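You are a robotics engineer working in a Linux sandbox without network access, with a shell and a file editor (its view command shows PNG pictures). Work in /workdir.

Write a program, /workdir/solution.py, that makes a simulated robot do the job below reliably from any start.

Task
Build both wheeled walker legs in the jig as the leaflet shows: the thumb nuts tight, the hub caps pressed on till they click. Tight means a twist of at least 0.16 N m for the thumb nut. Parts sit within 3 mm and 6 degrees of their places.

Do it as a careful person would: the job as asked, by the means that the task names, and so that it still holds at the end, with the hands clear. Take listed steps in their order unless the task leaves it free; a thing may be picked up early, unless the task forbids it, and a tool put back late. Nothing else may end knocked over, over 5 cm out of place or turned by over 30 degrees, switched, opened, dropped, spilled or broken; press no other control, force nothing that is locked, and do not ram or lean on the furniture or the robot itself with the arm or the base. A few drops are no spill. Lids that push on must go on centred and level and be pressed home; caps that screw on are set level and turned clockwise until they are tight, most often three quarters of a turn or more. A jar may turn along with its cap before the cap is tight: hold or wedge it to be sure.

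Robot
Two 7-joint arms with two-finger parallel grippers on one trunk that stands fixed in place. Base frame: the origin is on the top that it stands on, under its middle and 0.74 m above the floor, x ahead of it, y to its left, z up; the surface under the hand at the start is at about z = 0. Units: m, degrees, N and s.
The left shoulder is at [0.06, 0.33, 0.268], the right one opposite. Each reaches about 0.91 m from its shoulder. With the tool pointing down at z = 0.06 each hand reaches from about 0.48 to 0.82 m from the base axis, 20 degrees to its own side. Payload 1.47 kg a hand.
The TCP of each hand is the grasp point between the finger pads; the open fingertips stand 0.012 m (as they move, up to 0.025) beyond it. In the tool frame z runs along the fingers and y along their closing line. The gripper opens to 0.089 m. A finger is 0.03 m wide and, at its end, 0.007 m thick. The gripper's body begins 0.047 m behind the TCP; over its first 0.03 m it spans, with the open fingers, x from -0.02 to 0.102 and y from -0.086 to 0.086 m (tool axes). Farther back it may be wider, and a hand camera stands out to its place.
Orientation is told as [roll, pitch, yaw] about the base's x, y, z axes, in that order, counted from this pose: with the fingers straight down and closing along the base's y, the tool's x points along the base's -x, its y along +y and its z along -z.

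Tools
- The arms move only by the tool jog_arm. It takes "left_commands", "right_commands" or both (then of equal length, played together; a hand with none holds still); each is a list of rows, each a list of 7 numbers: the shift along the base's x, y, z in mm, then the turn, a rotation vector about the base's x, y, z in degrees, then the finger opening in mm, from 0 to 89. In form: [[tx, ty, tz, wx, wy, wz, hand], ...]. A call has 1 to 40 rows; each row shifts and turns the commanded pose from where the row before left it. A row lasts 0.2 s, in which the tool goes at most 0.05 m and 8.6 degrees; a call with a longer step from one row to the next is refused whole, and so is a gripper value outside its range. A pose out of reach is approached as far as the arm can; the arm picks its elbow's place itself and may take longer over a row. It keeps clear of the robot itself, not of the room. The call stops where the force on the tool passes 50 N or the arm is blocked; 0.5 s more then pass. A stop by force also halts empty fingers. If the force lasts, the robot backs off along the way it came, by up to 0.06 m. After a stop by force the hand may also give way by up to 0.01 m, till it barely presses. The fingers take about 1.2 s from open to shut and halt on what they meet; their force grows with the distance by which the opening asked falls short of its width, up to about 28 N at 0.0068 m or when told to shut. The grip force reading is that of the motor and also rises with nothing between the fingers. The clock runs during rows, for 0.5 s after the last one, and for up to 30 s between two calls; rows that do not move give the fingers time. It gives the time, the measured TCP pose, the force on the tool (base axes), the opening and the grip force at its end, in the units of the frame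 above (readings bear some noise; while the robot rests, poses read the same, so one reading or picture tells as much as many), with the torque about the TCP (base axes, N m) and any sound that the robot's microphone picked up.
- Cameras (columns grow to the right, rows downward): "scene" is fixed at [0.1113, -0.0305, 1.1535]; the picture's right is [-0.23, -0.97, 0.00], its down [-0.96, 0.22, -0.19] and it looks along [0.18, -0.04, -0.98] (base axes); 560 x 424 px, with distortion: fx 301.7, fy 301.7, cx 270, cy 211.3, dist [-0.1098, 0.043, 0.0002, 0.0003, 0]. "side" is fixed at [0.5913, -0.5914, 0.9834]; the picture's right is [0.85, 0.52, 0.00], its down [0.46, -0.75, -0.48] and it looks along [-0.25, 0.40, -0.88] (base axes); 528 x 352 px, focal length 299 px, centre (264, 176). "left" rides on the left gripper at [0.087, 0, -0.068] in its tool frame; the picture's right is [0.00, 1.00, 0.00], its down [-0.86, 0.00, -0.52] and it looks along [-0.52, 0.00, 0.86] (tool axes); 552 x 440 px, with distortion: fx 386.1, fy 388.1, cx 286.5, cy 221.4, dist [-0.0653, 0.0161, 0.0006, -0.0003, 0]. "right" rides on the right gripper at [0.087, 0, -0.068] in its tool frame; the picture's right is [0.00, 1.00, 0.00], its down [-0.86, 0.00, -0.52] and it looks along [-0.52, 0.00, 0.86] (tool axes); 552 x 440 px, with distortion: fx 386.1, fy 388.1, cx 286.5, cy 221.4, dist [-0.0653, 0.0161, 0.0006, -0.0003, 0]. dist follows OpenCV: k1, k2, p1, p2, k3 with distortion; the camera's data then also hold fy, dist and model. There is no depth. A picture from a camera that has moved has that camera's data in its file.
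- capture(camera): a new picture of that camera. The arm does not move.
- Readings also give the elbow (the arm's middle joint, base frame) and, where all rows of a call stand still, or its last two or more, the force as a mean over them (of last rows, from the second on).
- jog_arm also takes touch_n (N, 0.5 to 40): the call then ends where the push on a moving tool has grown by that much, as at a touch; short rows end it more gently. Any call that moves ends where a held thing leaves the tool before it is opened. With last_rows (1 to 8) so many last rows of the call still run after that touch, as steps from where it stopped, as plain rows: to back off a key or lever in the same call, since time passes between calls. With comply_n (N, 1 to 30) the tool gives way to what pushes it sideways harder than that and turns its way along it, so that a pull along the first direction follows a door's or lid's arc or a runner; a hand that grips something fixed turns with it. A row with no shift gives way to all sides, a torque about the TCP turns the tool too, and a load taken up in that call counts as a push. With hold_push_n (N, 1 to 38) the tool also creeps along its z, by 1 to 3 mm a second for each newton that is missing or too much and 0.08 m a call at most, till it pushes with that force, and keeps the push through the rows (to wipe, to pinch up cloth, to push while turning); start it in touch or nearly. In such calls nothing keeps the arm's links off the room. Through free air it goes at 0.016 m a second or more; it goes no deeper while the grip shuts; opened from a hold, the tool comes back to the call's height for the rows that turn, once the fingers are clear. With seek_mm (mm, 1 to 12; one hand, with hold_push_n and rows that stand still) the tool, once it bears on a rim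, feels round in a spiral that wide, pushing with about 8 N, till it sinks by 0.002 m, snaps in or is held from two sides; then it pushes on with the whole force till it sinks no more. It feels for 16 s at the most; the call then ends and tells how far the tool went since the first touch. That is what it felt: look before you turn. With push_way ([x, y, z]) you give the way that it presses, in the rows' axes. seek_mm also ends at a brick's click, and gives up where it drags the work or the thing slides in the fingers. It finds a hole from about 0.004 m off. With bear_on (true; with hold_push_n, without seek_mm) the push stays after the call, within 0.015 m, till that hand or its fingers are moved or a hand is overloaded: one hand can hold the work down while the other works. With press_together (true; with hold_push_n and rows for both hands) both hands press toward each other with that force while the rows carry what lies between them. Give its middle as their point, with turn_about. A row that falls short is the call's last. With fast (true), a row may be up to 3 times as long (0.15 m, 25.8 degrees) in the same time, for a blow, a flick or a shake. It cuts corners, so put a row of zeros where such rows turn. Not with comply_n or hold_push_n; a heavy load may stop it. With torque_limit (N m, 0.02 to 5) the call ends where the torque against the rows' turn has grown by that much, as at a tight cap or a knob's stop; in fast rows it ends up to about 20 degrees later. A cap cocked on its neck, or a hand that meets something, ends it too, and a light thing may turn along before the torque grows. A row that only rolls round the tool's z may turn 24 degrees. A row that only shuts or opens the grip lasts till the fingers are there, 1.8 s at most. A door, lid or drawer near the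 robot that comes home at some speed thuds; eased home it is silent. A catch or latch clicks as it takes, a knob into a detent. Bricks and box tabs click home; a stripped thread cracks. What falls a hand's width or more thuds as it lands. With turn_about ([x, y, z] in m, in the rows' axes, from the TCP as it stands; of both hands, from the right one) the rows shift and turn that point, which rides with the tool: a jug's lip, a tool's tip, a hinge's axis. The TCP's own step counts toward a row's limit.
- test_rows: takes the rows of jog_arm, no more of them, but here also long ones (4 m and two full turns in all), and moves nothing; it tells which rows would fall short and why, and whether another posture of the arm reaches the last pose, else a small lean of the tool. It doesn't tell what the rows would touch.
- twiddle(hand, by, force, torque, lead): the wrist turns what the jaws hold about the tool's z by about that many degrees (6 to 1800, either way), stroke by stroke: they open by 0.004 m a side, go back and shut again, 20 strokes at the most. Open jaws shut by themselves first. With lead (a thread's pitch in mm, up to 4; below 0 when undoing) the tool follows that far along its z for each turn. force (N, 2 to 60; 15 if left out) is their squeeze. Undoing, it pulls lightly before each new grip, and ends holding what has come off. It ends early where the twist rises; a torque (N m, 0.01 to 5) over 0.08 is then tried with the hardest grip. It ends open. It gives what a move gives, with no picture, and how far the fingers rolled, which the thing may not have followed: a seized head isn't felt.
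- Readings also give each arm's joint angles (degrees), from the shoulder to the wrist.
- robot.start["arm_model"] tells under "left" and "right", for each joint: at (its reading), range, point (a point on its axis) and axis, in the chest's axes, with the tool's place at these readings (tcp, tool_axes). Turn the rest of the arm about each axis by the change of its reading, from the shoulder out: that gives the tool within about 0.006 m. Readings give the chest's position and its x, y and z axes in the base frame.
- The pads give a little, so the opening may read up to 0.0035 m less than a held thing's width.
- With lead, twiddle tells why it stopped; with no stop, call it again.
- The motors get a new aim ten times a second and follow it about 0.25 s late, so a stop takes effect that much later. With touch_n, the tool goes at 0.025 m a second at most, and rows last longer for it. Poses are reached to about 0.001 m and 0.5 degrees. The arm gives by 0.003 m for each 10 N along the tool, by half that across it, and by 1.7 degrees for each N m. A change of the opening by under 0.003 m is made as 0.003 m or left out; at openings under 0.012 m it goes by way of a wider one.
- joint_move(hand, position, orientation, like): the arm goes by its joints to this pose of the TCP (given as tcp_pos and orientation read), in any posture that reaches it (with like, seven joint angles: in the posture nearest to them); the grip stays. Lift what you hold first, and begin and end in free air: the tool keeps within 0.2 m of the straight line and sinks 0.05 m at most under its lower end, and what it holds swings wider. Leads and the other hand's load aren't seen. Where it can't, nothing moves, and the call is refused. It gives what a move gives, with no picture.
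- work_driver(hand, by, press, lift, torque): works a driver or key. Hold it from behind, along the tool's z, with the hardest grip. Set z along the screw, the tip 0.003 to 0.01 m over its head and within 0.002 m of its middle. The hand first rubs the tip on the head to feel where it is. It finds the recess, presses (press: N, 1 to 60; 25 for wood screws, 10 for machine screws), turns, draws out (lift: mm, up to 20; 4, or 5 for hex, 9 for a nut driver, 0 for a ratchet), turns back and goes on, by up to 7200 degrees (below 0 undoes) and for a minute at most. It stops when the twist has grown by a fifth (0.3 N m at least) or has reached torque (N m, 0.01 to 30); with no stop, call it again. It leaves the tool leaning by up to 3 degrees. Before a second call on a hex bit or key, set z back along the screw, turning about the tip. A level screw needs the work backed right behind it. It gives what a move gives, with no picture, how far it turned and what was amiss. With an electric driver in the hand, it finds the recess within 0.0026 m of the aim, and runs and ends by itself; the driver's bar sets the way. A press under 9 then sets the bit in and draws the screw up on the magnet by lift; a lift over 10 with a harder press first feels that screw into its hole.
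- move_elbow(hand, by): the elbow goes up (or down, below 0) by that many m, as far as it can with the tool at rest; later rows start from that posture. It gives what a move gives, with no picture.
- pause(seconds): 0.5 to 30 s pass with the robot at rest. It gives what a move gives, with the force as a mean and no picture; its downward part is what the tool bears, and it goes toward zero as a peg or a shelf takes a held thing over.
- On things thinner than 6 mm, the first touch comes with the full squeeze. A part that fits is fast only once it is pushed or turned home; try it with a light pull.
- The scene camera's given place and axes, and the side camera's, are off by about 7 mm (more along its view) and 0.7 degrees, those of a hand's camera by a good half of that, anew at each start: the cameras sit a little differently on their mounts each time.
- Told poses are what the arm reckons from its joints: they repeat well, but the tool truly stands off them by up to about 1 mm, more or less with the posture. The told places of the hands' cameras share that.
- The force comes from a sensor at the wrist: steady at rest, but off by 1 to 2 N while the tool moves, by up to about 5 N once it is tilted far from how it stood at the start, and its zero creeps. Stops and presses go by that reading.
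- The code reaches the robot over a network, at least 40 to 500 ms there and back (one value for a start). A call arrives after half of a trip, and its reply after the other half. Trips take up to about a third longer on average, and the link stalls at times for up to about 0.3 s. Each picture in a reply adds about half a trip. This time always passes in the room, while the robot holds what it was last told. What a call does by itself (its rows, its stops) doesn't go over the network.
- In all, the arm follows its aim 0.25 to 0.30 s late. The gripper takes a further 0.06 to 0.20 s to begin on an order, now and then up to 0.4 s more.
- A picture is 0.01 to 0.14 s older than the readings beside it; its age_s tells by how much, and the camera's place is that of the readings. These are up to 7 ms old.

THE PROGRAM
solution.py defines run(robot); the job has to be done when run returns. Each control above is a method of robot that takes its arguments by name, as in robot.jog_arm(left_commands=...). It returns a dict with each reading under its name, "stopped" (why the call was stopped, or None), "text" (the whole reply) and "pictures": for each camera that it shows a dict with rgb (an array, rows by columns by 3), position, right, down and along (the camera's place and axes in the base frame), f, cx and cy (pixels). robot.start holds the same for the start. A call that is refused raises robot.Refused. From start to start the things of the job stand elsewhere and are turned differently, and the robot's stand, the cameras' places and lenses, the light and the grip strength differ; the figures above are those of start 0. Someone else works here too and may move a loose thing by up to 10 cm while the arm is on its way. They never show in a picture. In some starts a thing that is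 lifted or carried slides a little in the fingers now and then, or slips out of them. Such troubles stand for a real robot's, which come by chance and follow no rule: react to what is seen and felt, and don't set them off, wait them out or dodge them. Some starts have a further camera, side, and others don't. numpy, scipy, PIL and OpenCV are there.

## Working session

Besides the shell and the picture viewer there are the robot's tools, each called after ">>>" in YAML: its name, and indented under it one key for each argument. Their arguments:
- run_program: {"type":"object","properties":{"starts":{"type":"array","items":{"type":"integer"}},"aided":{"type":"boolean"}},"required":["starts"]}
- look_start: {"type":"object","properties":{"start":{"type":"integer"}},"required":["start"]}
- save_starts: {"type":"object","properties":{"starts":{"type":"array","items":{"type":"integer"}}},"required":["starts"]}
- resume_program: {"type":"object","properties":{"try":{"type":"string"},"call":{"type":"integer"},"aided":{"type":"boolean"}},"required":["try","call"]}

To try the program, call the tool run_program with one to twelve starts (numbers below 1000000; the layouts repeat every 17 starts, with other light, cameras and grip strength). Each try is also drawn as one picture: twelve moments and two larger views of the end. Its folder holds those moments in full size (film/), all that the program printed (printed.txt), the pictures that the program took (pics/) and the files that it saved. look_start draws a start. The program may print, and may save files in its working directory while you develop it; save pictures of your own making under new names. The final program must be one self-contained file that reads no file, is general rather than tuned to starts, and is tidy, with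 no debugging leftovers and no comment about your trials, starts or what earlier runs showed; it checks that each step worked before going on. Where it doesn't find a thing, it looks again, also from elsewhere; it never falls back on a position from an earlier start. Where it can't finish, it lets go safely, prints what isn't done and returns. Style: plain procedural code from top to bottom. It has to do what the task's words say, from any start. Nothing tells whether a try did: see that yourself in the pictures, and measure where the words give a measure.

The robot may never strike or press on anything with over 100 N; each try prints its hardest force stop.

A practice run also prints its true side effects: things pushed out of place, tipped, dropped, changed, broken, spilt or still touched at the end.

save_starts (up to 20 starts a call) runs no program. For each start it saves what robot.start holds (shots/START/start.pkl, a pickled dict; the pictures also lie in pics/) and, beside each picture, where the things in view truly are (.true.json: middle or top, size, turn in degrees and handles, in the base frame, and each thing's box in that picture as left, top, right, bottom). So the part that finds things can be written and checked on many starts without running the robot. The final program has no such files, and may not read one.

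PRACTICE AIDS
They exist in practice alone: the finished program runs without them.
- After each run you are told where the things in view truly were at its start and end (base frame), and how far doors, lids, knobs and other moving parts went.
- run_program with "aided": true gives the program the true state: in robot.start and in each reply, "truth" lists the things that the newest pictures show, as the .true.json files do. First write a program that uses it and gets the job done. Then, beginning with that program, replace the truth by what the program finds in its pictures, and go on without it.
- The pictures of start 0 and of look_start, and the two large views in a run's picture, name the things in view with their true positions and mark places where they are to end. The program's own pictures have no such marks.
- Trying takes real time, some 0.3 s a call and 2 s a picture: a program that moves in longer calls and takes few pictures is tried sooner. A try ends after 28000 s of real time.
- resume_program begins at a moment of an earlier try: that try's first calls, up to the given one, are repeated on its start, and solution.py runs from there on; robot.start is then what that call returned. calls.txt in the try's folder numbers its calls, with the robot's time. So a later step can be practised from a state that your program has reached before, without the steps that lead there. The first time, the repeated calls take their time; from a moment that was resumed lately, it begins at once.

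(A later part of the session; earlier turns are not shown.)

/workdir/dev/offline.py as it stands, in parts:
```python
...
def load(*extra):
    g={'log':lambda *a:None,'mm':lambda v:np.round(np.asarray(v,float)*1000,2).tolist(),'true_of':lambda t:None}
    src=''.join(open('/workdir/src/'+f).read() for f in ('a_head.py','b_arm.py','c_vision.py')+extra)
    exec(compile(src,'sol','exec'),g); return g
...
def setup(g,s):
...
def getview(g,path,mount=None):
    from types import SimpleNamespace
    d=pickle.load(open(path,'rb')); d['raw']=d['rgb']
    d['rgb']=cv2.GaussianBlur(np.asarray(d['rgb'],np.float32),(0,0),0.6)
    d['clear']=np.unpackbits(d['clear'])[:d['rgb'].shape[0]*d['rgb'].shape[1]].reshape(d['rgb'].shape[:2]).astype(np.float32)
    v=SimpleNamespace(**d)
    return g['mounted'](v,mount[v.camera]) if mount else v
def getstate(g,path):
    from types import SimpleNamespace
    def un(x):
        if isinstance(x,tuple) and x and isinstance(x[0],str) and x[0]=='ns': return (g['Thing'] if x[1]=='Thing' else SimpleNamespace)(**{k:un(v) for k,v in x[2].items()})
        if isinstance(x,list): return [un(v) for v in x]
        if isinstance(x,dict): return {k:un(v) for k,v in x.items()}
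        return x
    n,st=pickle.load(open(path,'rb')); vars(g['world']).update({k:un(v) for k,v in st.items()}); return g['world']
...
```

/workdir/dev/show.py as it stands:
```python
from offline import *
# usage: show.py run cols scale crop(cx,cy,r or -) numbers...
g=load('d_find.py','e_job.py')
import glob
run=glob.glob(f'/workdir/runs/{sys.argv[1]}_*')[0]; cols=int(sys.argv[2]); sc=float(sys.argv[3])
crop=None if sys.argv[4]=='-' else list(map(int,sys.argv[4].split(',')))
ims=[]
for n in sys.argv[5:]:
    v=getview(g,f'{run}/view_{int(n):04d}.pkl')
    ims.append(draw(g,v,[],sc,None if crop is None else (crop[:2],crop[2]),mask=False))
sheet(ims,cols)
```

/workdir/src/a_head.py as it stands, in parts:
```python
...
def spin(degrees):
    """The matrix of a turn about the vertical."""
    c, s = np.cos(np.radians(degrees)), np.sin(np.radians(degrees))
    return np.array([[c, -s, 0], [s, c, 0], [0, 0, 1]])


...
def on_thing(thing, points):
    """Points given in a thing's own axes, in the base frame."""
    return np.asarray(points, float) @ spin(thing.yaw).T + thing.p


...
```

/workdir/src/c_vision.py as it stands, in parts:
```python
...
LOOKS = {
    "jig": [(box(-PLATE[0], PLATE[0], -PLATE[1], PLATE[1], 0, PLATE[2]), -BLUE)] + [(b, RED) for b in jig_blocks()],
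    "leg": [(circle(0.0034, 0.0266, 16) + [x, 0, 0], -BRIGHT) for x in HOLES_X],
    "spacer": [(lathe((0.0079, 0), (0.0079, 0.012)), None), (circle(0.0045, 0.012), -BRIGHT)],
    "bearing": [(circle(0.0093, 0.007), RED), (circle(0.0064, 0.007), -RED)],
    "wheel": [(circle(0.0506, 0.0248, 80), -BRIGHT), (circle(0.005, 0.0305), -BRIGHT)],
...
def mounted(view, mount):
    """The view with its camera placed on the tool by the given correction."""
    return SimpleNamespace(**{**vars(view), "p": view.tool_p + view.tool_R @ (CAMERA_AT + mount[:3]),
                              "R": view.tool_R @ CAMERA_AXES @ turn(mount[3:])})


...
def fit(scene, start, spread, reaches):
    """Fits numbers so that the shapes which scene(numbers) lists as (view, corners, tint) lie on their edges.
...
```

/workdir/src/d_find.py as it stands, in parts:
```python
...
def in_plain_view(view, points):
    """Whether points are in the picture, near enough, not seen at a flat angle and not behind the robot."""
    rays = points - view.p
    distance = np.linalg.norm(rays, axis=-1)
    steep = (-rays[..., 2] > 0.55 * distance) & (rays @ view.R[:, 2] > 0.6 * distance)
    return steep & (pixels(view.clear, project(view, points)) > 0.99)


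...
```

```bash
cd /workdir/runs; sed -n 1,400p 013_start108/printed.txt | grep -v REFUSED | cut -c1-250 | head -60; echo; sed -n 115,175p 013_start108/calls.txt | tr '\n' ';'
```

```text
wall start 23:17:17
[60 t102 r189] leaflet [(np.float64(-0.12), 0.38, np.float64(0.86)), (np.float64(-0.11), 0.36, np.float64(0.89)), (np.float64(-0.11), 0.36, np.float64(0.88)), (np.float64(-0.05), 0.32, np.float64(0.88)), (np.float64(-0.14), 0.31, np.float64(0.9))] [[
[63 t105 r196] leaflet [(np.float64(-0.11), 0.36, np.float64(0.98)), (np.float64(-0.12), 0.35, np.float64(1.0)), (np.float64(-0.11), 0.35, np.float64(0.98)), (np.float64(-0.11), 0.34, np.float64(1.0)), (np.float64(-0.05), 0.32, np.float64(0.92))] []
[82 t148 r297] mounts {'left': ([-3.14, 2.81, 6.48], array([-0.2131,  0.396 , -0.4291])), 'right': ([5.72, 3.69, -3.03], array([-0.5349,  0.1418, -0.3122]))} jig [339.78, -110.03, 0.0] 0.008613841489142588 leaflet {'kind': 'leaflet', 'p': array([ 0.5
[82 t148 r297] CHECKPOINT 0
[82 t148 r297] ===== 0 ('leg', 0.012, 0.072)
[88 t160 r321] leg right high [287.08, -295.08, -0.0] 170.21 low [-0.3, 0.09, -0.0] m1.00 s0.80 both [-0.16, 0.04, -0.29] m0.99 true [0.287, -0.295] z[0.0, 0.09] tilt 0 yaw 80.0
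[93 t167 r333] gripped 0.0248 27.4 at [10.03, -0.0, 30.44] seen [0.02, -0.1, -0.24] 0.99
[98 t177 r355]    held [0.04, -0.12, -0.27] 1.0 [-0.   -0.08 -0.  ]
[101 t185 r370] leg down [1.12, 0.32, 0.06] [-0.6 -0.7  1.6] [0.04, 0.36, 0.04]
[106 t190 r379] leg in place? [0.37, -0.01, -0.0] -0.04 m0.98 s0.80 true [0.34, -0.038] z[0.012, 0.102] tilt 0 yaw -90.0
[106 t190 r379] CHECKPOINT 1
[106 t190 r379] ===== 1 ('leg', 0.012, -0.072)
[114 t202 r402] leg right high [114.91, -434.84, -0.0] 189.97 low [-0.03, -0.07, -0.0] m1.00 s0.57 both [0.06, -0.08, -0.34] m1.00 true [0.115, -0.435] z[0.0, 0.09] tilt 0 yaw 100.0
[119 t209 r418] gripped 0.0248 27.3 at [49.88, 0.0, 30.04] seen [0.38, -0.14, -0.39] 0.97
[165 t258 r584] STUCK there is no free place to set a leg down
wall end 23:27:01 cpu 63.982911267

115 203.8 s jog_arm;116 206.1 s jog_arm;117 208.1 s jog_arm;118 209.2 s pause;119 209.3 s capture;120 212.1 s jog_arm;121 213.6 s joint_move;122 215.4 s joint_move;123 229.7 s joint_move;124 231.9 s joint_move;125 235.4 s joint_move;126 257.5 s joint_move;
```

```bash
cd /workdir/runs; grep -v "press \|REFUSED" 013_start112/printed.txt | tail -25 | cut -c1-250; grep REFUSED 013_start112/printed.txt | cut -d' ' -f4- | uniq | head -30
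```

```text
[207 t354 r827] spacer right high [301.16, -119.89, -0.0] -40.0 low [-0.06, -0.01, 0.0] m0.91 s1.00 both [0.11, -0.2, 0.35] m0.91 true [0.301, -0.12] z[0.0, 0.012] tilt 0 yaw -116.0
[212 t361 r842] gripped 0.0156 20.1 at [0.25, -0.0, 27.75] seen [0.01, -0.29, -0.0] 0.83
[221 t374 r882]    held [-0.05, 0.02, 0.0] 0.77
[221 t374 r882] axle [-0.36, 0.1, -0.26] m0.73 s1.00 [125.09, 161.68, 12.26]
[224 t377 r891]    approach [-0.13, 0.31, 0.45] [-0.08  0.06  0.1 ]
[225 t381 r900] entered [-0.1, 0.05, 91.75] [ 0.1 -0.4  0.1]
[227 t387 r919] let go [0.17, 0.41, 0.45] [ 0.2 -0.2  0.4]
[232 t394 r934] spacer in place? [0.01, -0.24, 0.0] 0.0 m0.62 s1.00 true [0.125, 0.162] z[0.04, 0.052] tilt 0 yaw -17.0
[232 t394 r934] CHECKPOINT 3
[232 t394 r934] ===== 3 ('spacer', 0.04, -0.072)
[241 t409 r968] spacer left high [261.82, -271.84, 20.0] -0.0 low [-0.37, -0.35, 0.0] m0.99 s1.00 both [-0.42, -0.49, 0.23] m0.95 true [0.261, -0.272] z[0.02, 0.032] tilt 0 yaw -119.0
[246 t415 r981] gripped 0.0156 19.8 at [-0.59, -0.0, 28.18] seen [0.49, 0.12, -0.0] 0.87
[255 t429 r1018]    held [-0.11, -0.08, 0.0] 0.76
[255 t429 r1018] axle [-0.16, 0.38, -0.17] m0.73 s1.00 [125.93, 18.2, 12.17]
[258 t433 r1025]    approach [-0.16, -0.48, -0.18] [-0.05  0.22  0.  ]
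[259 t436 r1034] entered [0.01, 0.49, 92.03] [ 0.3  0.4 -0.5]
[261 t442 r1045] let go [0.04, 0.12, 0.32] [0.2 0.5 0.1]
[266 t448 r1058] spacer in place? [0.8, 0.73, 0.0] -0.0 m0.76 s1.00 true [0.126, 0.018] z[0.04, 0.052] tilt 0 yaw -149.0
[266 t448 r1058] CHECKPOINT 4
[266 t448 r1058] ===== 4 ('bearing', 0.052, 0.072)
[272 t458 r1077] bearing left high [315.03, 470.59, 20.0] 0.0 low [-0.24, -0.36, -0.0] m1.00 s1.00 both [-0.32, -0.21, -0.23] m0.99 true [0.315, 0.471] z[0.02, 0.027] tilt 0 yaw -89.0
[277 t465 r1093] gripped 0.022 27.0 at [0.56, -0.0, 26.93] seen [-0.49, 0.07, 0.0] 1.0
[295 t485 r1155]    held [2.07, 0.03, 0.0] 0.87
[336 t524 r1292] STUCK there is no free place to set a bearing down
wall end 23:39:27 cpu 61.904654998
REFUSED left [121. -59. -49. 154.  79. -22. 125.]
REFUSED left [122. -60. -49. 154.  77. -22. 126.]
REFUSED left [106. -49. -43. 152.  86. -15. 111.]
REFUSED left [ 56. -47. -10. 152. -74. -14.  25.]
REFUSED left [ 89. -44. -32. 153.  96. -27. -55.]
REFUSED left [ 73. -35. -24. 151. 105. -22.  15.]
REFUSED left [ 24. -34.  16. 151. -92. -35.  14.]
REFUSED left [ 28. -11.  30. 131. -83.  -1.  52.]
REFUSED left [ 17. -11.  45. 133. -85.  -1. -14.]
REFUSED left [ 69.  -9.  -1. 131. -53.  17. 112.]
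REFUSED left [ 67. -10.  -0. 131. -53.  17. 112.]
REFUSED left [ 71.   5. -16. 117. -40.  22.  28.]
REFUSED left [ 11.  44.  83. 106. -46.  74. 118.]
REFUSED left [ 44.  16.  25.  95. -65.  30.  20.]
REFUSED left [ 44.  11.  20.  93. -54.  27.  35.]
REFUSED left [  63.   55.  -20.   44. -164.  -83.   39.]
REFUSED left [-11. -23.  72. 122. -42.  20. -28.]
REFUSED left [ 16. -23.  45. 135. -40.  19.  49.]
REFUSED left [ 77. -12. -17. 133. -55.  16.  27.]
```

```bash
cd /workdir/dev; cat > t27.py <<'E'
from offline import *
import re,glob
g=load('d_find.py','e_job.py')
from scipy.spatial.transform import Rotation
for s in (105,108,111,112):
    w=setup(g,s%17)
    seen=set()
    for l in open(f'/workdir/runs/013_start{s}/printed.txt'):
        m=re.search(r'REFUSED (\w+) \[(.*)\]',l)
        if m:
            q=np.array(m.group(2).split(),float); h=m.group(1)
            k=tuple(np.round(q/4))
            if k in seen: continue
            seen.add(k)
            o,a=g['link_frames'](h,q)
            print(s,h,q,'tcp',o[0,7],'lean',round(np.degrees(np.arccos(-a[0,7,2,2]))),'euler',np.round(Rotation.from_matrix(a[0,7]@g['DOWN']).as_euler('xyz',degrees=True)),'gap',g['arm_gap'](h,[q]).round(3))
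E
python3 t27.py
```

```text
105 left [ -37. -104.  -15.  149.  -20.  134.  102.] tcp [-0.021  0.381  0.288] lean 0 euler [ -0.  -0. -31.] gap [0.05]
108 right [ 22. -43.  -5. 156.  55.  16.  19.] tcp [ 0.465 -0.206  0.356] lean 59 euler [-59.   4. 128.] gap [0.182]
108 right [ 22. -43.  -6. 156.  55.  16.  19.] tcp [ 0.466 -0.212  0.356] lean 60 euler [-60.   4. 128.] gap [0.182]
108 right [ 37. -44. -20. 156.  45.  17.  28.] tcp [ 0.459 -0.187  0.347] lean 59 euler [-59.  -5. 132.] gap [0.178]
108 right [  7. -47.   8. 155.  66.  19.   9.] tcp [ 0.462 -0.221  0.388] lean 63 euler [-63.  13. 125.] gap [0.184]
108 right [  5. -31.  -7. 147.  53.  13.  32.] tcp [ 0.532 -0.359  0.36 ] lean 57 euler [-57.  -5. 101.] gap [0.168]
108 right [-14. -47.  13. 153.  69.  20.  81.] tcp [ 0.482 -0.333  0.401] lean 64 euler [-48. -49.  67.] gap [0.161]
108 right [ 43. -24. -15. 138.  52.  15.  19.] tcp [ 0.517 -0.096  0.381] lean 58 euler [-58.   4. 140.] gap [0.174]
108 right [ 48. -15. -19. 128.  54.  17.  19.] tcp [ 0.552 -0.063  0.393] lean 59 euler [-59.   3. 141.] gap [0.136]
108 right [ 42. -21. -17. 134.  53.  16. -33.] tcp [ 0.544 -0.112  0.391] lean 59 euler [-43.  45. 172.] gap [0.156]
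108 right [ 22. -49. -20. 155.  44.  22.  72.] tcp [ 0.468 -0.283  0.381] lean 63 euler [-52. -43.  96.] gap [0.179]
108 right [ 19. -50. -20. 157.  44.  21.  82.] tcp [ 0.465 -0.304  0.37 ] lean 63 euler [-44. -50.  83.] gap [0.181]
108 right [ 19. -51. -18. 158.  45.  22.  75.] tcp [ 0.457 -0.287  0.368] lean 62 euler [-49. -45.  92.] gap [0.18]
108 right [ 51. -57. -44. 146.  23.  29. -54.] tcp [ 0.472 -0.249  0.426] lean 70 euler [ -28.   67. -155.] gap [0.107]
108 right [ 29. -24.   7. 140.  52.  13.  21.] tcp [ 0.479 -0.044  0.373] lean 56 euler [-55.  12. 144.] gap [0.181]
108 right [-15. -42. -16. 156.  48.  16. -64.] tcp [ 0.432 -0.539  0.34 ] lean 58 euler [ -6.  58. 168.] gap [0.121]
108 right [  0. -49. -33. 154.  34.  21.  -5.] tcp [ 0.433 -0.525  0.364] lean 62 euler [-60.  24. 109.] gap [0.102]
108 right [ 24. -21.   3. 135.  61.   3.   2.] tcp [ 0.556 -0.138  0.419] lean 64 euler [-62.  24. 132.] gap [0.16]
108 right [ -2. -23. -16. 128.  34.  23. -59.] tcp [ 0.566 -0.488  0.45 ] lean 58 euler [  17.   56. -157.] gap [0.15]
108 right [ 22. -32. -31. 146.  85. -16. -82.] tcp [ 0.488 -0.531  0.327] lean 61 euler [-21.  59. 141.] gap [0.142]
108 right [  7. -24. -15. 138.  52.  15. -50.] tcp [ 0.567 -0.41   0.381] lean 58 euler [-24.  55. 163.] gap [0.153]
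111 left [ 50. -15.  -6. 135.  52.  14. -16.] tcp [ 0.455 -0.036  0.338] lean 52 euler [ 43.  34. 180.] gap [0.164]
111 left [ 66. -15. -21. 134.  52.  14.  -6.] tcp [ 0.452 -0.046  0.339] lean 54 euler [  50.   24. -172.] gap [0.155]
111 left [ 35. -15.  10. 134.  53.  14. -32.] tcp [ 0.451 -0.046  0.347] lean 52 euler [ 29.  46. 161.] gap [0.169]
111 left [ 34. -20. -14. 140.  51.  14. -15.] tcp [0.545 0.163 0.33 ] lean 53 euler [  45.   31. -155.] gap [0.131]
111 left [ 49. -28. -26. 144.  44.  16. -47.] tcp [0.507 0.135 0.338] lean 55 euler [ 25.  50. 162.] gap [0.087]
111 left [ 25. -45. -30. 151.  35.  26. -17.] tcp [0.485 0.321 0.363] lean 59 euler [  52.   33. -148.] gap [0.071]
111 left [ 15. -37.   5. 150.  64.  19.  66.] tcp [0.479 0.172 0.365] lean 59 euler [ 49. -38. -99.] gap [0.14]
111 left [ 56.  -0. -14. 115.  54.  20. -43.] tcp [ 0.518 -0.097  0.371] lean 55 euler [ 27.  50. 152.] gap [0.169]
111 left [ 42.   5.   1. 107.  45.  23. -31.] tcp [ 0.527 -0.131  0.385] lean 53 euler [ 29.  47. 154.] gap [0.16]
111 left [ 32.  -9. -22. 123.  54.  20.  33.] tcp [0.634 0.222 0.379] lean 56 euler [  56.   -9. -116.] gap [0.063]
111 left [ 34. -10. -25. 127.  54.  17.  18.] tcp [0.626 0.244 0.353] lean 55 euler [  54.    3. -122.] gap [0.074]
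111 left [ 37.  -7. -38. 113.  23.  44.  27.] tcp [0.622 0.299 0.367] lean 37 euler [  36.    9. -136.] gap [0.068]
112 left [121. -59. -49. 154.  79. -22. 125.] tcp [ 0.3   -0.042  0.307] lean 67 euler [-64. -28.  -4.] gap [0.158]
112 left [122. -60. -49. 154.  77. -22. 126.] tcp [ 0.297 -0.047  0.315] lean 69 euler [-66. -29.  -4.] gap [0.158]
112 left [106. -49. -43. 152.  86. -15. 111.] tcp [ 0.345 -0.011  0.308] lean 65 euler [-56. -40.  -5.] gap [0.145]
112 left [ 56. -47. -10. 152. -74. -14.  25.] tcp [ 0.243 -0.037  0.482] lean 81 euler [-75.  50.  37.] gap [0.138]
112 left [ 89. -44. -32. 153.  96. -27. -55.] tcp [0.398 0.089 0.297] lean 57 euler [  51.   32. -159.] gap [0.139]
112 left [ 73. -35. -24. 151. 105. -22.  15.] tcp [0.42  0.125 0.278] lean 53 euler [  49.  -26. -106.] gap [0.128]
112 left [ 24. -34.  16. 151. -92. -35.  14.] tcp [ 0.214 -0.061  0.336] lean 61 euler [-59.  19.  28.] gap [0.132]
112 left [ 28. -11.  30. 131. -83.  -1.  52.] tcp [ 0.283 -0.18   0.326] lean 59 euler [-45.  43.  69.] gap [0.152]
112 left [ 17. -11.  45. 133. -85.  -1. -14.] tcp [ 0.246 -0.185  0.285] lean 55 euler [-54. -14.  22.] gap [0.1]
112 left [ 69.  -9.  -1. 131. -53.  17. 112.] tcp [ 0.268 -0.186  0.313] lean 49 euler [  41.   30. -170.] gap [0.157]
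112 left [ 71.   5. -16. 117. -40.  22.  28.] tcp [ 0.425 -0.169  0.291] lean 43 euler [-23.  38. 112.] gap [0.136]
112 left [ 11.  44.  83. 106. -46.  74. 118.] tcp [ 0.182 -0.177  0.183] lean 0 euler [  -0.    0. -169.] gap [0.072]
112 left [ 44.  16.  25.  95. -65.  30.  20.] tcp [ 0.383 -0.297  0.383] lean 57 euler [-51.  32.  73.] gap [0.181]
112 left [ 44.  11.  20.  93. -54.  27.  35.] tcp [ 0.412 -0.273  0.456] lean 61 euler [-36.  53.  97.] gap [0.179]
112 left [  63.   55.  -20.   44. -164.  -83.   39.] tcp [ 0.361 -0.121  0.181] lean 0 euler [  0.  -0. -10.] gap [0.129]
112 left [-11. -23.  72. 122. -42.  20. -28.] tcp [ 0.33  -0.194  0.373] lean 61 euler [-60. -11.  55.] gap [0.124]
112 left [ 16. -23.  45. 135. -40.  19.  49.] tcp [ 0.322 -0.129  0.34 ] lean 54 euler [-25.  50. 118.] gap [0.159]
112 left [ 77. -12. -17. 133. -55.  16.  27.] tcp [ 0.33  -0.146  0.32 ] lean 49 euler [-33.  39.  88.] gap [0.18]
```

```bash
cd /workdir/runs; cut -c1-230 013_start113/printed.txt | head -60; echo; cut -c1-230 013_start115/printed.txt | head -50
```

```text
wall start 23:17:18
[58 t98 r181] leaflet [(np.float64(-0.07), 0.41, np.float64(0.92)), (np.float64(-0.07), 0.4, np.float64(0.92)), (np.float64(-0.06), 0.39, np.float64(0.92)), (np.float64(-0.05), 0.39, np.float64(0.92)), (np.float64(-0.07), 0.39, np
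[61 t100 r187] leaflet [(np.float64(-0.05), 0.42, np.float64(0.92)), (np.float64(-0.06), 0.42, np.float64(0.92)), (np.float64(-0.07), 0.39, np.float64(0.91)), (np.float64(-0.07), 0.38, np.float64(0.92)), (np.float64(-0.07), 0.38, 
[121 t230 r477] mounts {'left': ([-0.16, -2.84, 3.82], array([-0.1249, -0.057 , -0.174 ])), 'right': ([3.05, 0.05, 1.02], array([-0.2916, -0.8093,  0.6454]))} jig [341.23, -9.94, 0.0] -0.7306081537893074 leaflet {'kind': 'leaflet'
[121 t230 r477] CHECKPOINT 0
[121 t230 r477] ===== 0 ('leg', 0.012, 0.072)
[128 t242 r504] leg left high [175.0, -156.9, -0.0] 167.93 low [-0.12, 0.27, -0.0] m0.98 s0.80 both [-0.02, 0.15, -0.26] m0.99 true [0.176, -0.157] z[0.0, 0.09] tilt 0 yaw 78.0
[133 t250 r519] gripped 0.025 18.8 at [9.68, 0.0, 31.07] seen [0.73, -0.08, -0.38] 0.75
[138 t260 r546]    held [0.28, -0.07, -0.39] 0.89 [ 0.    0.49 -0.  ]
[141 t266 r560] leg down [-0.53, -0.71, 10.75] [-0.2 -0.4 -1.3] [-0.06, 0.0, 0.08]
[144 t268 r567]    held [0.18, -0.06, -0.31] 0.84 [ 0.    0.98 -0.  ]
[147 t274 r582] leg down [-0.52, -0.34, 8.43] [-0.4  0.2 -1.6] [-0.07, -0.05, 0.02]
[150 t277 r589]    held [0.45, -0.05, -0.37] 0.8 [ 0.    1.57 -0.  ]
[153 t282 r603] leg down [-0.93, -0.39, 10.12] [-0.3  0.1 -1.7] [-0.02, -0.04, -0.01]
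[160 t305 r652] put aside leg [581.23, 440.06, 0.0] foot [581.73, 439.83, -0.18]
[171 t322 r680] leg left high [263.78, -245.89, -0.0] 355.42 low [0.24, 0.42, -0.0] m0.99 s0.80 both [0.12, 0.35, -0.24] m0.95 true [0.264, -0.246] z[0.0, 0.09] tilt 0 yaw -95.0
[176 t330 r695] gripped 0.025 21.8 at [9.99, 0.0, 30.43] seen [0.62, -0.09, -0.35] 0.83
[181 t338 r715]    held [0.32, -0.09, -0.33] 0.84 [-0.    0.61  0.  ]
[184 t344 r729] leg down [-0.69, 0.17, 10.45] [-0.3  0.1 -1.9] [-0.08, -0.04, 0.03]
[187 t347 r736]    held [0.1, -0.06, -0.21] 0.83 [-0.   0.6  0. ]
[190 t352 r751] leg down [0.21, -0.26, 10.92] [-0.1 -0.1 -1.8] [-0.05, 0.0, 0.03]
[193 t355 r760]    held [0.18, -0.02, -0.12] 0.87 [-0.    0.46  0.  ]
[196 t360 r774] leg down [0.63, -0.01, 11.2] [ 0.   0.4 -1.5] [-0.09, 0.01, 0.02]
[202 t381 r824] put aside leg [311.23, -219.94, 0.0] foot [311.41, -220.26, 0.22]
[211 t393 r847] leg left high [310.64, -220.66, -0.0] 20.28 low [0.28, 0.18, 0.0] m1.00 s0.80 both [0.18, 0.13, -0.11] m1.00 true [0.312, -0.22] z[0.0, 0.09] tilt 0 yaw -70.0
[216 t401 r865] gripped 0.025 19.0 at [10.4, -0.0, 29.7] seen [0.67, -0.1, -0.09] 0.79
[221 t410 r889]    held [0.3, -0.1, -0.09] 0.85 [-0.    0.58  0.  ]
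[224 t416 r903] leg down [-0.21, -0.19, 11.05] [ 0.1 -0.3 -1.4] [0.0, 0.09, 0.04]
[227 t418 r910]    held [0.06, -0.08, -0.13] 0.87 [-0.    0.39  0.  ]
[230 t425 r929] leg down [-0.77, -0.57, 4.93] [-1.5  0.4  1.6] [-0.09, 0.27, 0.01]
[233 t428 r936]    held [0.69, -0.13, -0.96] 0.83 [-0.    3.01  0.  ]
[236 t433 r949] leg down [0.23, -0.91, 12.0] [-0.3  0.4 -1.8] [-0.06, -0.02, 0.0]
[242 t455 r1007] put aside leg [281.23, -219.94, 0.0] foot [281.07, -220.43, 0.03]
[251 t468 r1036] leg left high [280.17, -221.02, -0.0] 20.03 low [0.69, 0.18, -0.0] m0.94 s0.80 both [0.55, 0.12, -0.26] m0.79 true [0.281, -0.221] z[0.0, 0.09] tilt 0 yaw -70.0
[256 t475 r1051] gripped 0.025 19.0 at [10.56, -0.0, 30.67] seen [0.39, 0.01, -0.28] 0.81
[261 t483 r1071]    held [0.21, 0.01, -0.29] 0.87 [-0.    0.51  0.  ]
[264 t489 r1086] leg down [-0.39, -0.34, 8.12] [-0.5 -0.2 -1.9] [-0.03, -0.08, 0.02]
[267 t492 r1094]    held [0.26, -0.17, -0.46] 0.85 [-0.    1.57  0.  ]
[270 t497 r1108] leg down [-0.39, -0.34, 9.07] [-0.2  0.  -1.8] [-0.08, -0.04, 0.05]
[273 t500 r1116]    held [0.52, -0.35, -0.52] 0.73 [-0.    2.02  0.  ]
[276 t505 r1130] leg down [-0.53, -0.28, 10.8] [-0.5  0.2 -1.9] [-0.02, -0.07, 0.0]
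[282 t528 r1184] put aside leg [251.23, -219.94, 0.0] foot [251.39, -220.0, -0.23]
[291 t540 r1207] leg left high [251.94, -220.63, -0.0] 180.28 low [0.21, 0.11, -0.0] m0.93 s0.80 both [0.2, 0.07, -0.15] m0.98 true [0.253, -0.221] z[0.0, 0.09] tilt 0 yaw 90.0
[296 t548 r1224] gripped 0.025 19.0 at [10.05, -0.0, 30.19] seen [0.68, 0.02, -0.22] 0.77
[301 t558 r1251]    held [0.26, 0.0, -0.18] 0.87 [0.   0.41 0.  ]
[304 t564 r1260] leg down [-1.05, 0.05, 9.14] [ 0.1  0.  -1.4] [-0.03, 0.01, 0.02]
[307 t566 r1266]    held [0.29, -0.3, -0.39] 0.81 [0.   1.43 0.  ]
[310 t573 r1280] leg down [-0.64, -0.15, 5.5] [-2.3  1.2 -0.3] [0.01, -0.16, 0.17]
[313 t575 r1284]    held [0.61, -0.58, -0.77] 0.75 [0.   2.73 0.  ]
[316 t581 r1299] leg down [-0.41, -0.83, 10.81] [-0.4  0.4 -1.7] [-0.06, -0.05, 0.01]
[322 t603 r1355] put aside leg [251.23, -219.94, 0.0] foot [250.96, -219.88, -0.02]
[331 t615 r1379] leg left high [251.53, -220.55, -0.0] 180.21 low [-0.02, -0.08, -0.0] m0.99 s0.80 both [0.02, -0.05, -0.1] m0.99 true [0.252, -0.22] z[0.0, 0.09] tilt 0 yaw 90.0
[336 t623 r1396] gripped 0.025 18.9 at [9.98, 0.0, 30.02] seen [0.63, -0.1, 0.03] 0.74
[341 t632 r1421]    held [0.21, -0.1, 0.05] 0.86 [0.  1.1 0. ]
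[344 t639 r1436] leg down [0.39, -0.39, 6.31] [-0.3 -0.2 -1.6] [-0.02, -0.06, 0.01]
[347 t641 r1442]    held [0.58, -0.34, -0.76] 0.74 [ 0.    2.82 -0.  ]
[350 t648 r1458] leg down [0.33, -0.32, 7.67] [-0.1  0.  -2. ] [-0.04, -0.02, 0.02]
[353 t650 r1464]    held [0.57, -0.54, -0.66] 0.78 [-0.   2.3  0. ]
[356 t656 r1477] leg down [-0.69, 0.0, 8.68] [-0.1  0.2 -1.6] [-0.04, -0.01, -0.01]
[362 t678 r1527] put aside leg [281.23, -219.94, 0.0] foot [281.1, -220.18, 2.1]

wall start 23:17:35
[58 t95 r179] leaflet [(np.float64(-0.06), 0.41, np.float64(0.9)), (np.float64(-0.06), 0.4, np.float64(0.9)), (np.float64(-0.04), 0.39, np.float64(0.92)), (np.float64(0.05), 0.33, np.float64(0.9)), (np.float64(-0.03), 0.32, np.flo
[61 t98 r185] leaflet [(np.float64(-0.04), 0.39, np.float64(0.92)), (np.float64(-0.06), 0.39, np.float64(0.89)), (np.float64(-0.06), 0.38, np.float64(0.89)), (np.float64(0.01), 0.34, np.float64(0.9)), (np.float64(-0.02), 0.33, np.
[103 t185 r374] mounts {'left': ([0.61, -0.99, -2.68], array([-0.1442,  0.0112, -0.1514])), 'right': ([0.57, 3.57, 1.1], array([-0.166 , -0.6289,  0.4667]))} jig [339.37, -61.01, 0.0] -0.4868815735239158 leaflet {'kind': 'leaflet'
[103 t185 r374] CHECKPOINT 0
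[103 t185 r374] ===== 0 ('leg', 0.012, 0.072)
[109 t194 r393] leg right high [328.95, -299.55, -0.0] -0.31 low [0.02, 0.23, -0.0] m1.00 s0.80 both [-0.18, 0.23, -0.49] m0.89 true [0.33, -0.3] z[0.0, 0.09] tilt 0 yaw -90.0
[114 t202 r403] gripped 0.0249 18.0 at [9.58, -0.0, 29.72] seen [-0.27, 0.47, -0.26] 0.82
[119 t211 r427]    held [-0.07, 0.5, -0.25] 0.8 [ 0.   -0.41  0.  ]
[122 t217 r443] leg down [0.1, -0.27, 5.43] [-0.6  1.2 -0.5] [-0.01, -0.14, 0.13]
[125 t219 r450]    held [0.47, 0.18, -0.5] 0.86 [-0.    1.85  0.  ]
[128 t227 r465] leg down [-0.45, 0.38, 0.54] [-0.2  0.3 -1.6] [-0.04, -0.04, 0.01]
[133 t232 r477] leg in place? [-0.02, 0.63, -0.0] -0.3 m0.88 s0.80 true [0.341, 0.012] z[0.012, 0.102] tilt 0 yaw -90.0
[133 t232 r477] CHECKPOINT 1
[133 t232 r477] ===== 1 ('leg', 0.012, -0.072)
[139 t243 r500] leg right high [410.28, -246.2, -0.0] 173.63 low [0.41, 0.88, -0.0] m1.00 s0.80 both [0.66, 0.83, -0.69] m1.00 true [0.342, -0.238] z[0.0, 0.09] tilt 0 yaw -96.0
[144 t250 r512] gripped 0.0249 18.8 at [10.93, 0.0, 30.26] seen [0.26, 0.31, -0.32] 0.88
[149 t260 r541]    held [0.1, 0.39, -0.29] 0.85 [ 0.    0.27 -0.  ]
[152 t267 r561] leg down [0.19, 0.05, 2.96] [ 0.2  0.3 -0.1] [-0.01, -0.1, 0.02]
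[155 t269 r568]    held [0.69, 0.19, -0.96] 0.79 [ 0.    3.34 -0.  ]
[158 t276 r585] leg down [0.51, 0.35, 2.79] [0.  0.2 0.6] [-0.02, -0.01, -0.03]
[161 t278 r592]    held [0.47, 0.01, -1.02] 0.79 [ 0.    2.65 -0.  ]
[164 t285 r603] leg down [-0.48, 0.89, 3.06] [-0.4 -0.2 -0.2] [-0.03, -0.04, -0.04]
[170 t304 r650] put aside leg [339.37, -271.01, 0.0] foot [339.25, -271.82, 2.7]
[179 t316 r673] leg right high [339.37, -271.01, 0.0] 20.0 low [-4.52, -1.7, -0.0] m1.00 s0.80 both [-4.65, -1.76, -0.38] m0.82 true [0.402, -0.248] z[0.0, 0.09] tilt 0 yaw 111.0
[187 t326 r694] leg right high [339.37, -271.01, 0.0] 20.0 low [-4.43, -1.71, -0.0] m1.00 s0.80 both [-4.58, -1.79, -0.44] m0.85 true [0.402, -0.248] z[0.0, 0.09] tilt 0 yaw 111.0
[195 t337 r715] leg right high [339.37, -271.01, 0.0] 20.0 low [-4.47, -1.49, -0.0] m1.00 s0.80 both [-4.63, -1.58, -0.43] m0.78 true [0.402, -0.248] z[0.0, 0.09] tilt 0 yaw 111.0
[203 t347 r739] leg right high [339.37, -271.01, 0.0] 20.0 low [-4.65, -1.64, -0.0] m1.00 s0.80 both [-4.81, -1.71, -0.47] m0.80 true [0.402, -0.248] z[0.0, 0.09] tilt 0 yaw 111.0
[211 t358 r762] leg right high [339.37, -271.01, 0.0] 20.0 low [-4.38, -1.75, -0.0] m1.00 s0.80 both [-4.54, -1.83, -0.42] m0.84 true [0.402, -0.248] z[0.0, 0.09] tilt 0 yaw 111.0
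[219 t368 r785] leg right high [339.37, -271.01, 0.0] 20.0 low [-4.47, -1.67, -0.0] m1.00 s0.80 both [-4.63, -1.76, -0.49] m0.80 true [0.402, -0.248] z[0.0, 0.09] tilt 0 yaw 111.0
[227 t378 r807] leg right high [339.37, -271.01, 0.0] 20.0 low [-4.42, -1.64, -0.0] m0.99 s0.80 both [-4.62, -1.71, -0.54] m0.85 true [0.402, -0.248] z[0.0, 0.09] tilt 0 yaw 111.0
[235 t389 r826] leg right high [339.37, -271.01, 0.0] 20.0 low [-4.63, -1.64, -0.0] m1.00 s0.80 both [-4.79, -1.71, -0.47] m0.83 true [0.402, -0.248] z[0.0, 0.09] tilt 0 yaw 111.0
[243 t399 r848] leg right high [339.37, -271.01, 0.0] 20.0 low [-4.37, -1.7, -0.0] m1.00 s0.80 both [-4.55, -1.75, -0.45] m0.88 true [0.402, -0.248] z[0.0, 0.09] tilt 0 yaw 111.0
[251 t410 r870] leg right high [339.37, -271.01, 0.0] 20.0 low [-4.39, -1.72, -0.0] m1.00 s0.80 both [-4.55, -1.77, -0.41] m0.85 true [0.402, -0.248] z[0.0, 0.09] tilt 0 yaw 111.0
[259 t420 r892] leg right high [339.37, -271.01, 0.0] 20.0 low [-4.15, -1.49, -0.0] m1.00 s0.80 both [-4.45, -1.61, -0.75] m0.83 true [0.402, -0.248] z[0.0, 0.09] tilt 0 yaw 111.0
[260 t422 r896] STUCK a leg could not be fitted
wall end 23:32:31 cpu 66.796849026
```

```bash
cd /workdir/dev; cat > t28.py <<'E'
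from offline import *
import glob,os
g=load('d_find.py','e_job.py')
globals().update({k:g[k] for k in ('fit','mounted','LOOKS','spin','in_plain_view','on_thing','refine','new_thing')})
def calib(views,jig,m0):
    def scene(x):
        placed = [(corners @ spin(x[8]).T + [x[6], x[7], 0], tint) for corners, tint in LOOKS["jig"]]
        return [(moved, corners, tint) for moved in (mounted(view, x[:6]) for view in views) for corners, tint in placed]
    spread = [0.006] * 3 + [0.012] * 3 + [0.006, 0.006, 1.0]
    return fit(scene, [*m0, *jig.p[:2], jig.yaw], spread, (5, 3, 2, 2))
for d in sorted(glob.glob('/workdir/runs/013_*')):
    s=int(d[-3:]); w=setup(g,s%17); getstate(g,d+'/state_0.pkl')
    n0=pickle.load(open(d+'/state_0.pkl','rb'))[0]
    V=[getview(g,f,w.mount) for f in sorted(glob.glob(d+'/view_*.pkl')) if int(f[-8:-4])<=n0]
    tj=[t for v in V for t in v.truth if 'jig' in t['name']]
    out=f"{s} true {tj[0]['centre'][:2] if tj else None} {tj[0]['yaw'] if tj else None} est {w.jig.p[:2]*1000} {w.jig.yaw:.2f}"
    for h in ('left','right'):
        mids=np.array([on_thing(w.jig,b.mean(0)) for b,_ in LOOKS['jig'][1:]])
        Vh=[v for v in V if v.camera==h and in_plain_view(v,mids).sum()>=3]
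        x6,_,_=calib(Vh[:6],w.jig,w.mount[h]); xa,_,_=calib(Vh,w.jig,w.mount[h])
        P=np.array([v.tool_p[:2] for v in Vh])
        out+=f" | {h} n{len(Vh)} spread {P.std(0)*1000} yaw6 {x6[8]:.2f} all {xa[8]:.2f} {xa[6:8]*1000}"
    print(out,flush=True)
E
python3 t28.py
```

```text
102 true None None est [ 389.492 -160.163] 0.02 | left n6 spread [67.844 48.712] yaw6 0.05 all 0.05 [ 390.172 -160.021] | right n16 spread [118.286 175.717] yaw6 -0.39 all 0.00 [ 389.46  -160.304]
103 true None None est [389.888 -60.418] -0.15 | left n6 spread [ 78.771 159.02 ] yaw6 -0.04 all -0.04 [389.675 -60.406] | right n10 spread [127.737  96.1  ] yaw6 -0.14 all -0.11 [389.883 -60.421]
104 true None None est [ 390.367 -109.422] 0.22 | left n7 spread [80.233 89.739] yaw6 -0.11 all -0.06 [ 389.262 -110.365] | right n6 spread [ 11.146 106.119] yaw6 -0.11 all -0.11 [ 390.311 -109.684]
105 true None None est [339.915 -10.426] -0.15 | left n8 spread [ 97.802 180.105] yaw6 0.09 all 0.09 [340.691 -10.315] | right n9 spread [107.582  84.026] yaw6 0.07 all 0.01 [339.851 -10.216]
107 true None None est [339.864 -10.655] -0.93 | left n8 spread [ 91.397 190.066] yaw6 -0.03 all -0.02 [339.639 -10.116] | right n8 spread [ 77.872 110.018] yaw6 0.02 all 0.04 [339.51   -9.922]
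108 true None None est [ 339.775 -110.03 ] 0.01 | left n7 spread [23.489  8.772] yaw6 -0.03 all -0.06 [ 339.853 -110.264] | right n9 spread [ 64.01  114.111] yaw6 0.13 all -0.02 [ 339.759 -110.056]
109 true None None est [389.73  -60.236] -0.12 | left n8 spread [ 62.307 142.892] yaw6 -0.15 all -0.01 [390.176 -59.788] | right n10 spread [110.98  116.008] yaw6 -0.23 all -0.04 [389.642 -60.357]
111 true None None est [339.647 -10.322] -0.16 | left n12 spread [112.96  144.365] yaw6 0.48 all -0.06 [340.362 -10.926] | right n10 spread [127.171 158.183] yaw6 -0.02 all -0.02 [339.608 -10.25 ]
112 true None None est [240.3    90.169] 0.16 | left n8 spread [ 41.802 103.742] yaw6 0.34 all -0.01 [240.161  90.164] | right n7 spread [19.736 70.762] yaw6 -0.06 all -0.03 [240.488  90.116]
113 true None None est [341.23   -9.938] -0.73 | left n7 spread [ 70.993 148.717] yaw6 -0.14 all -0.12 [339.331 -10.272] | right n14 spread [129.397 123.702] yaw6 0.05 all -0.07 [340.93   -9.454]
115 true None None est [339.372 -61.007] -0.49 | left n8 spread [ 52.489 135.244] yaw6 0.19 all 0.03 [339.924 -59.933] | right n10 spread [73.499 85.43 ] yaw6 -0.17 all -0.06 [339.384 -60.619]
116 true None None est [389.703 -60.089] -0.34 | left n5 spread [ 26.395 142.02 ] yaw6 -0.08 all -0.08 [389.976 -60.433] | right n8 spread [12.973 15.405] yaw6 -0.35 all -0.26 [389.728 -60.037]
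```

```bash
cd /workdir/dev; sed -i "s|run=glob.glob(f'/workdir/runs/{sys.argv\[1\]}_\*')\[0\]|run=glob.glob(f'/workdir/runs/{sys.argv[1]}*')[0]|" show.py; ls ../runs/013_start115/ | grep view | tr '\n' ' '; python3 show.py 013_start115 3 1 - 137 139 144 149 177 179
```

```text
view_0004.pkl view_0008.pkl view_0012.pkl view_0016.pkl view_0021.pkl view_0026.pkl view_0032.pkl view_0036.pkl view_0040.pkl view_0044.pkl view_0049.pkl view_0054.pkl view_0058.pkl view_0061.pkl view_0064.pkl view_0067.pkl view_0070.pkl view_0073.pkl view_0076.pkl view_0079.pkl view_0082.pkl view_0085.pkl view_0088.pkl view_0091.pkl view_0094.pkl view_0097.pkl view_0100.pkl view_0103.pkl view_0106.pkl view_0109.pkl view_0114.pkl view_0119.pkl view_0125.pkl view_0133.pkl view_0136.pkl view_0139.pkl view_0144.pkl view_0149.pkl view_0155.pkl view_0161.pkl view_0168.pkl view_0176.pkl view_0179.pkl view_0184.pkl view_0187.pkl view_0192.pkl view_0195.pkl view_0200.pkl view_0203.pkl view_0208.pkl view_0211.pkl view_0216.pkl view_0219.pkl view_0224.pkl view_0227.pkl view_0232.pkl view_0235.pkl view_0240.pkl view_0243.pkl view_0248.pkl view_0251.pkl view_0256.pkl view_0259.pkl Traceback (most recent call last):
  File "/workdir/dev/show.py", line 9, in <module>
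    v=getview(g,f'{run}/view_{int(n):04d}.pkl')
  File "/workdir/dev/offline.py", line 37, in getview
    d=pickle.load(open(path,'rb')); d['raw']=d['rgb']
                  ~~~~^^^^^^^^^^^
FileNotFoundError: [Errno 2] No such file or directory: '/workdir/runs/013_start115/view_0137.pkl'
```

View /workdir/pics/m0.png

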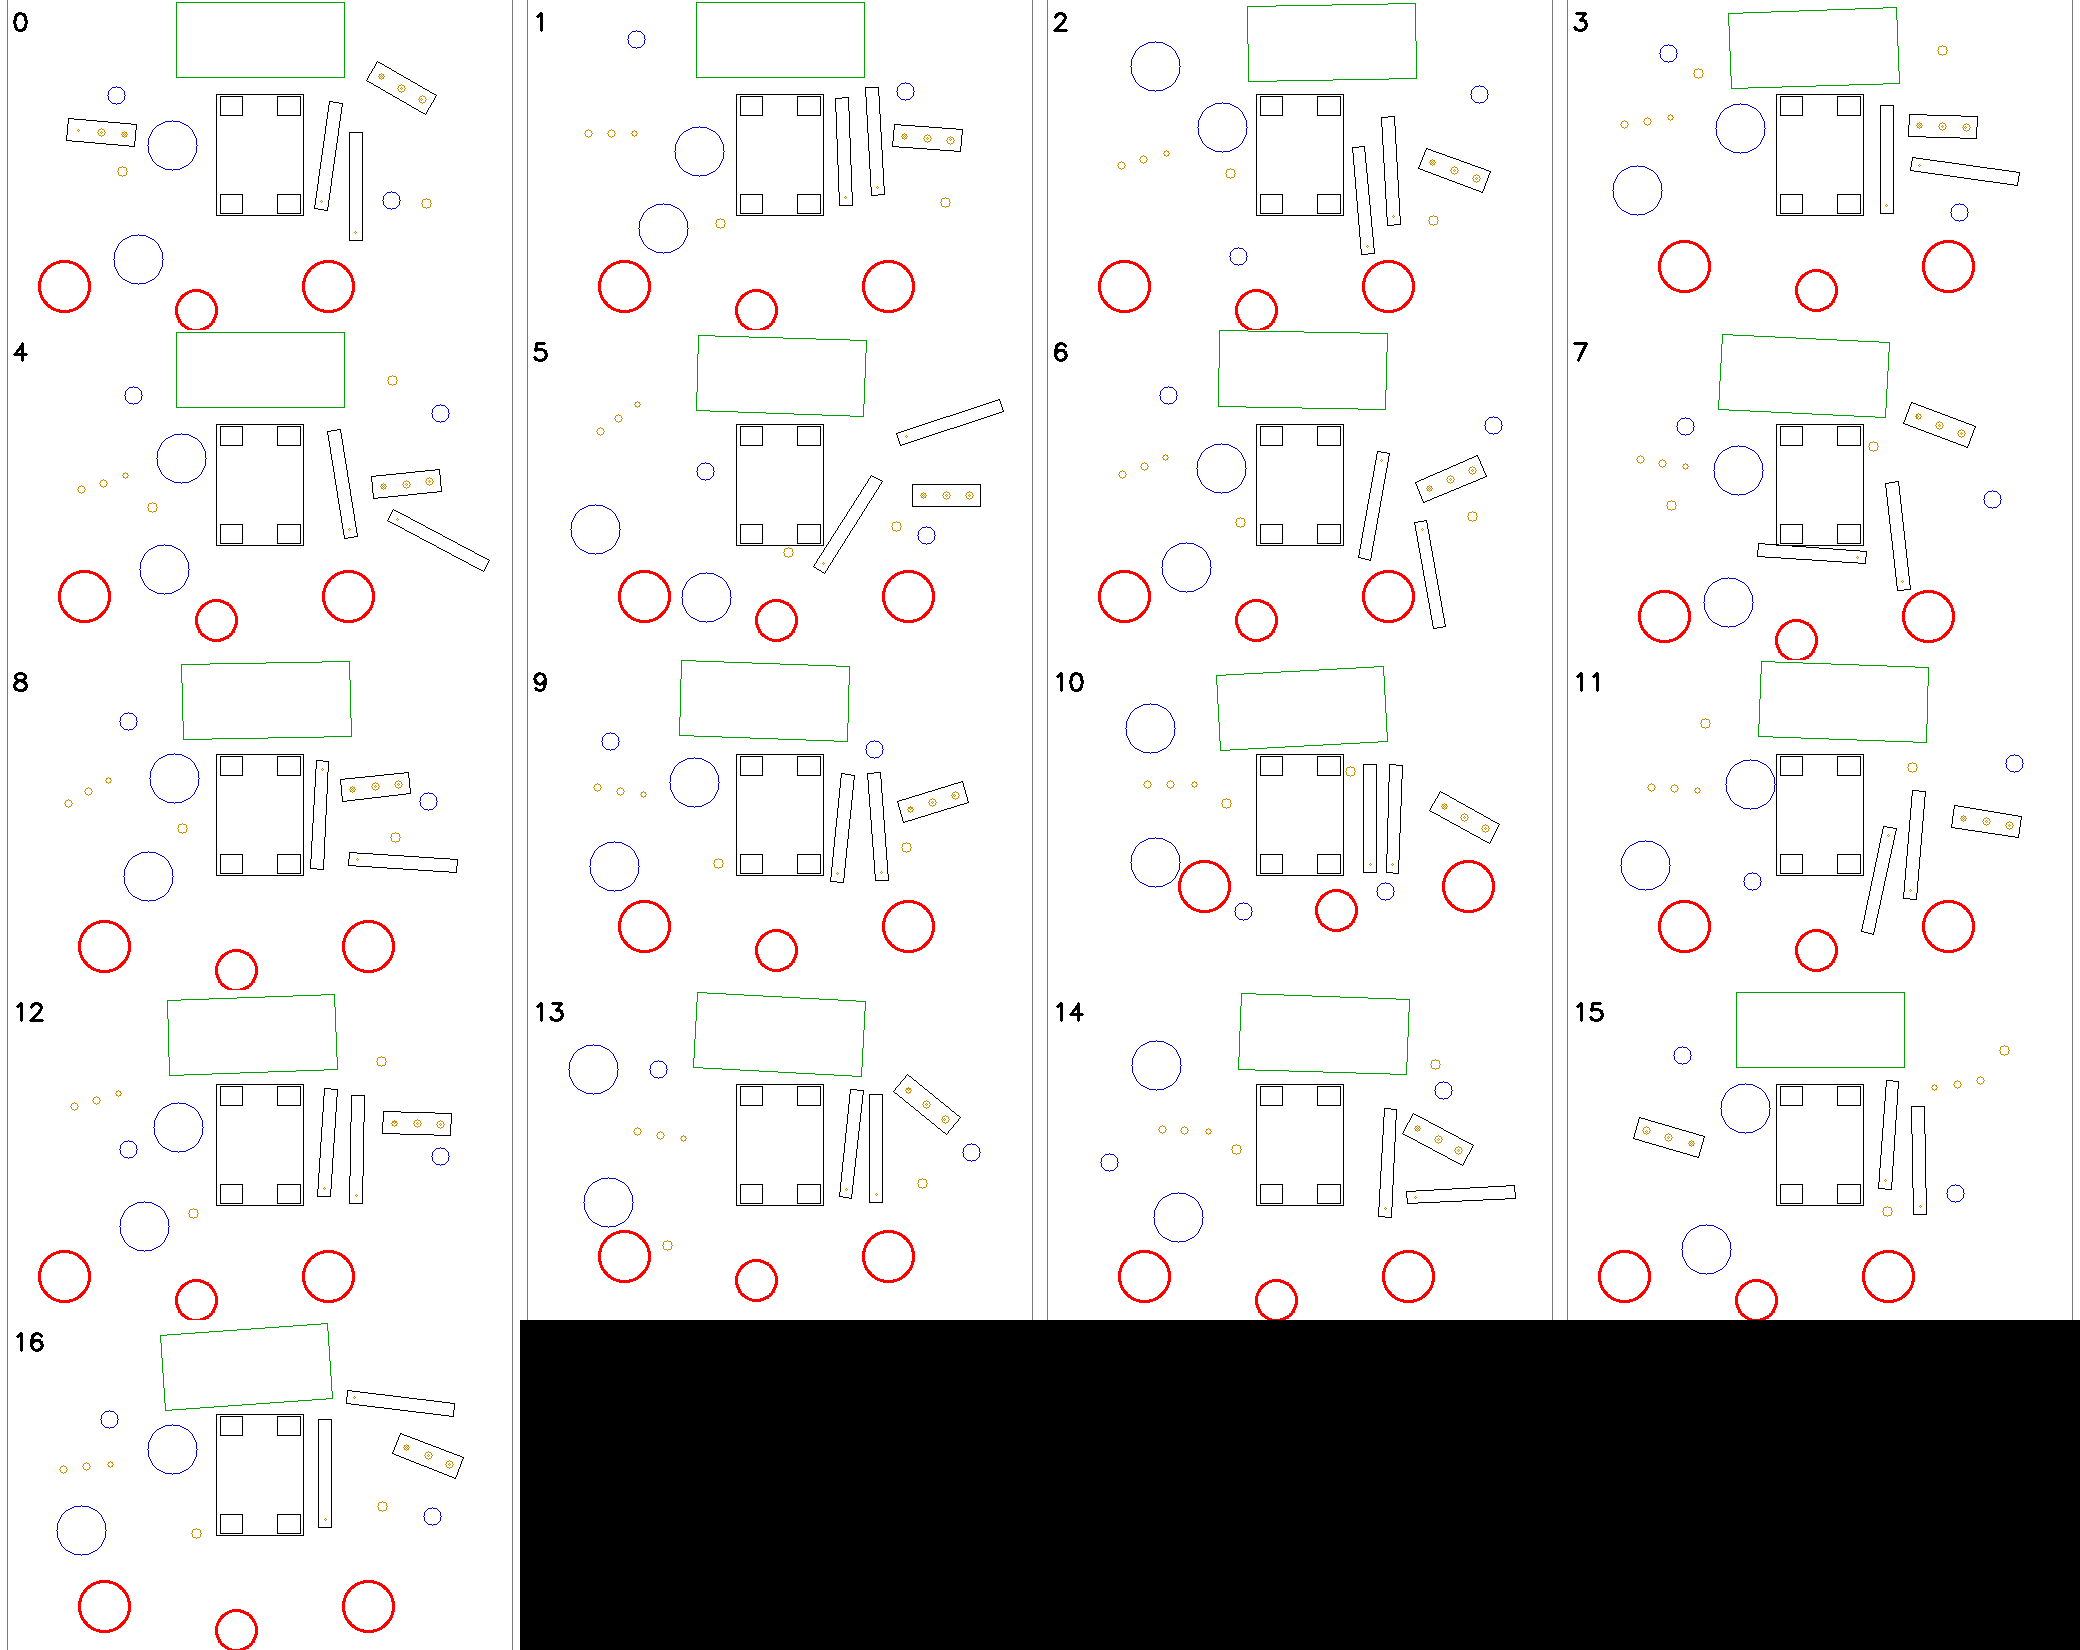

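```bash
cd /workdir/dev; python3 show.py 013_start115 3 1 - 136 139 144 149 176 179
```

```text
(no output)
```

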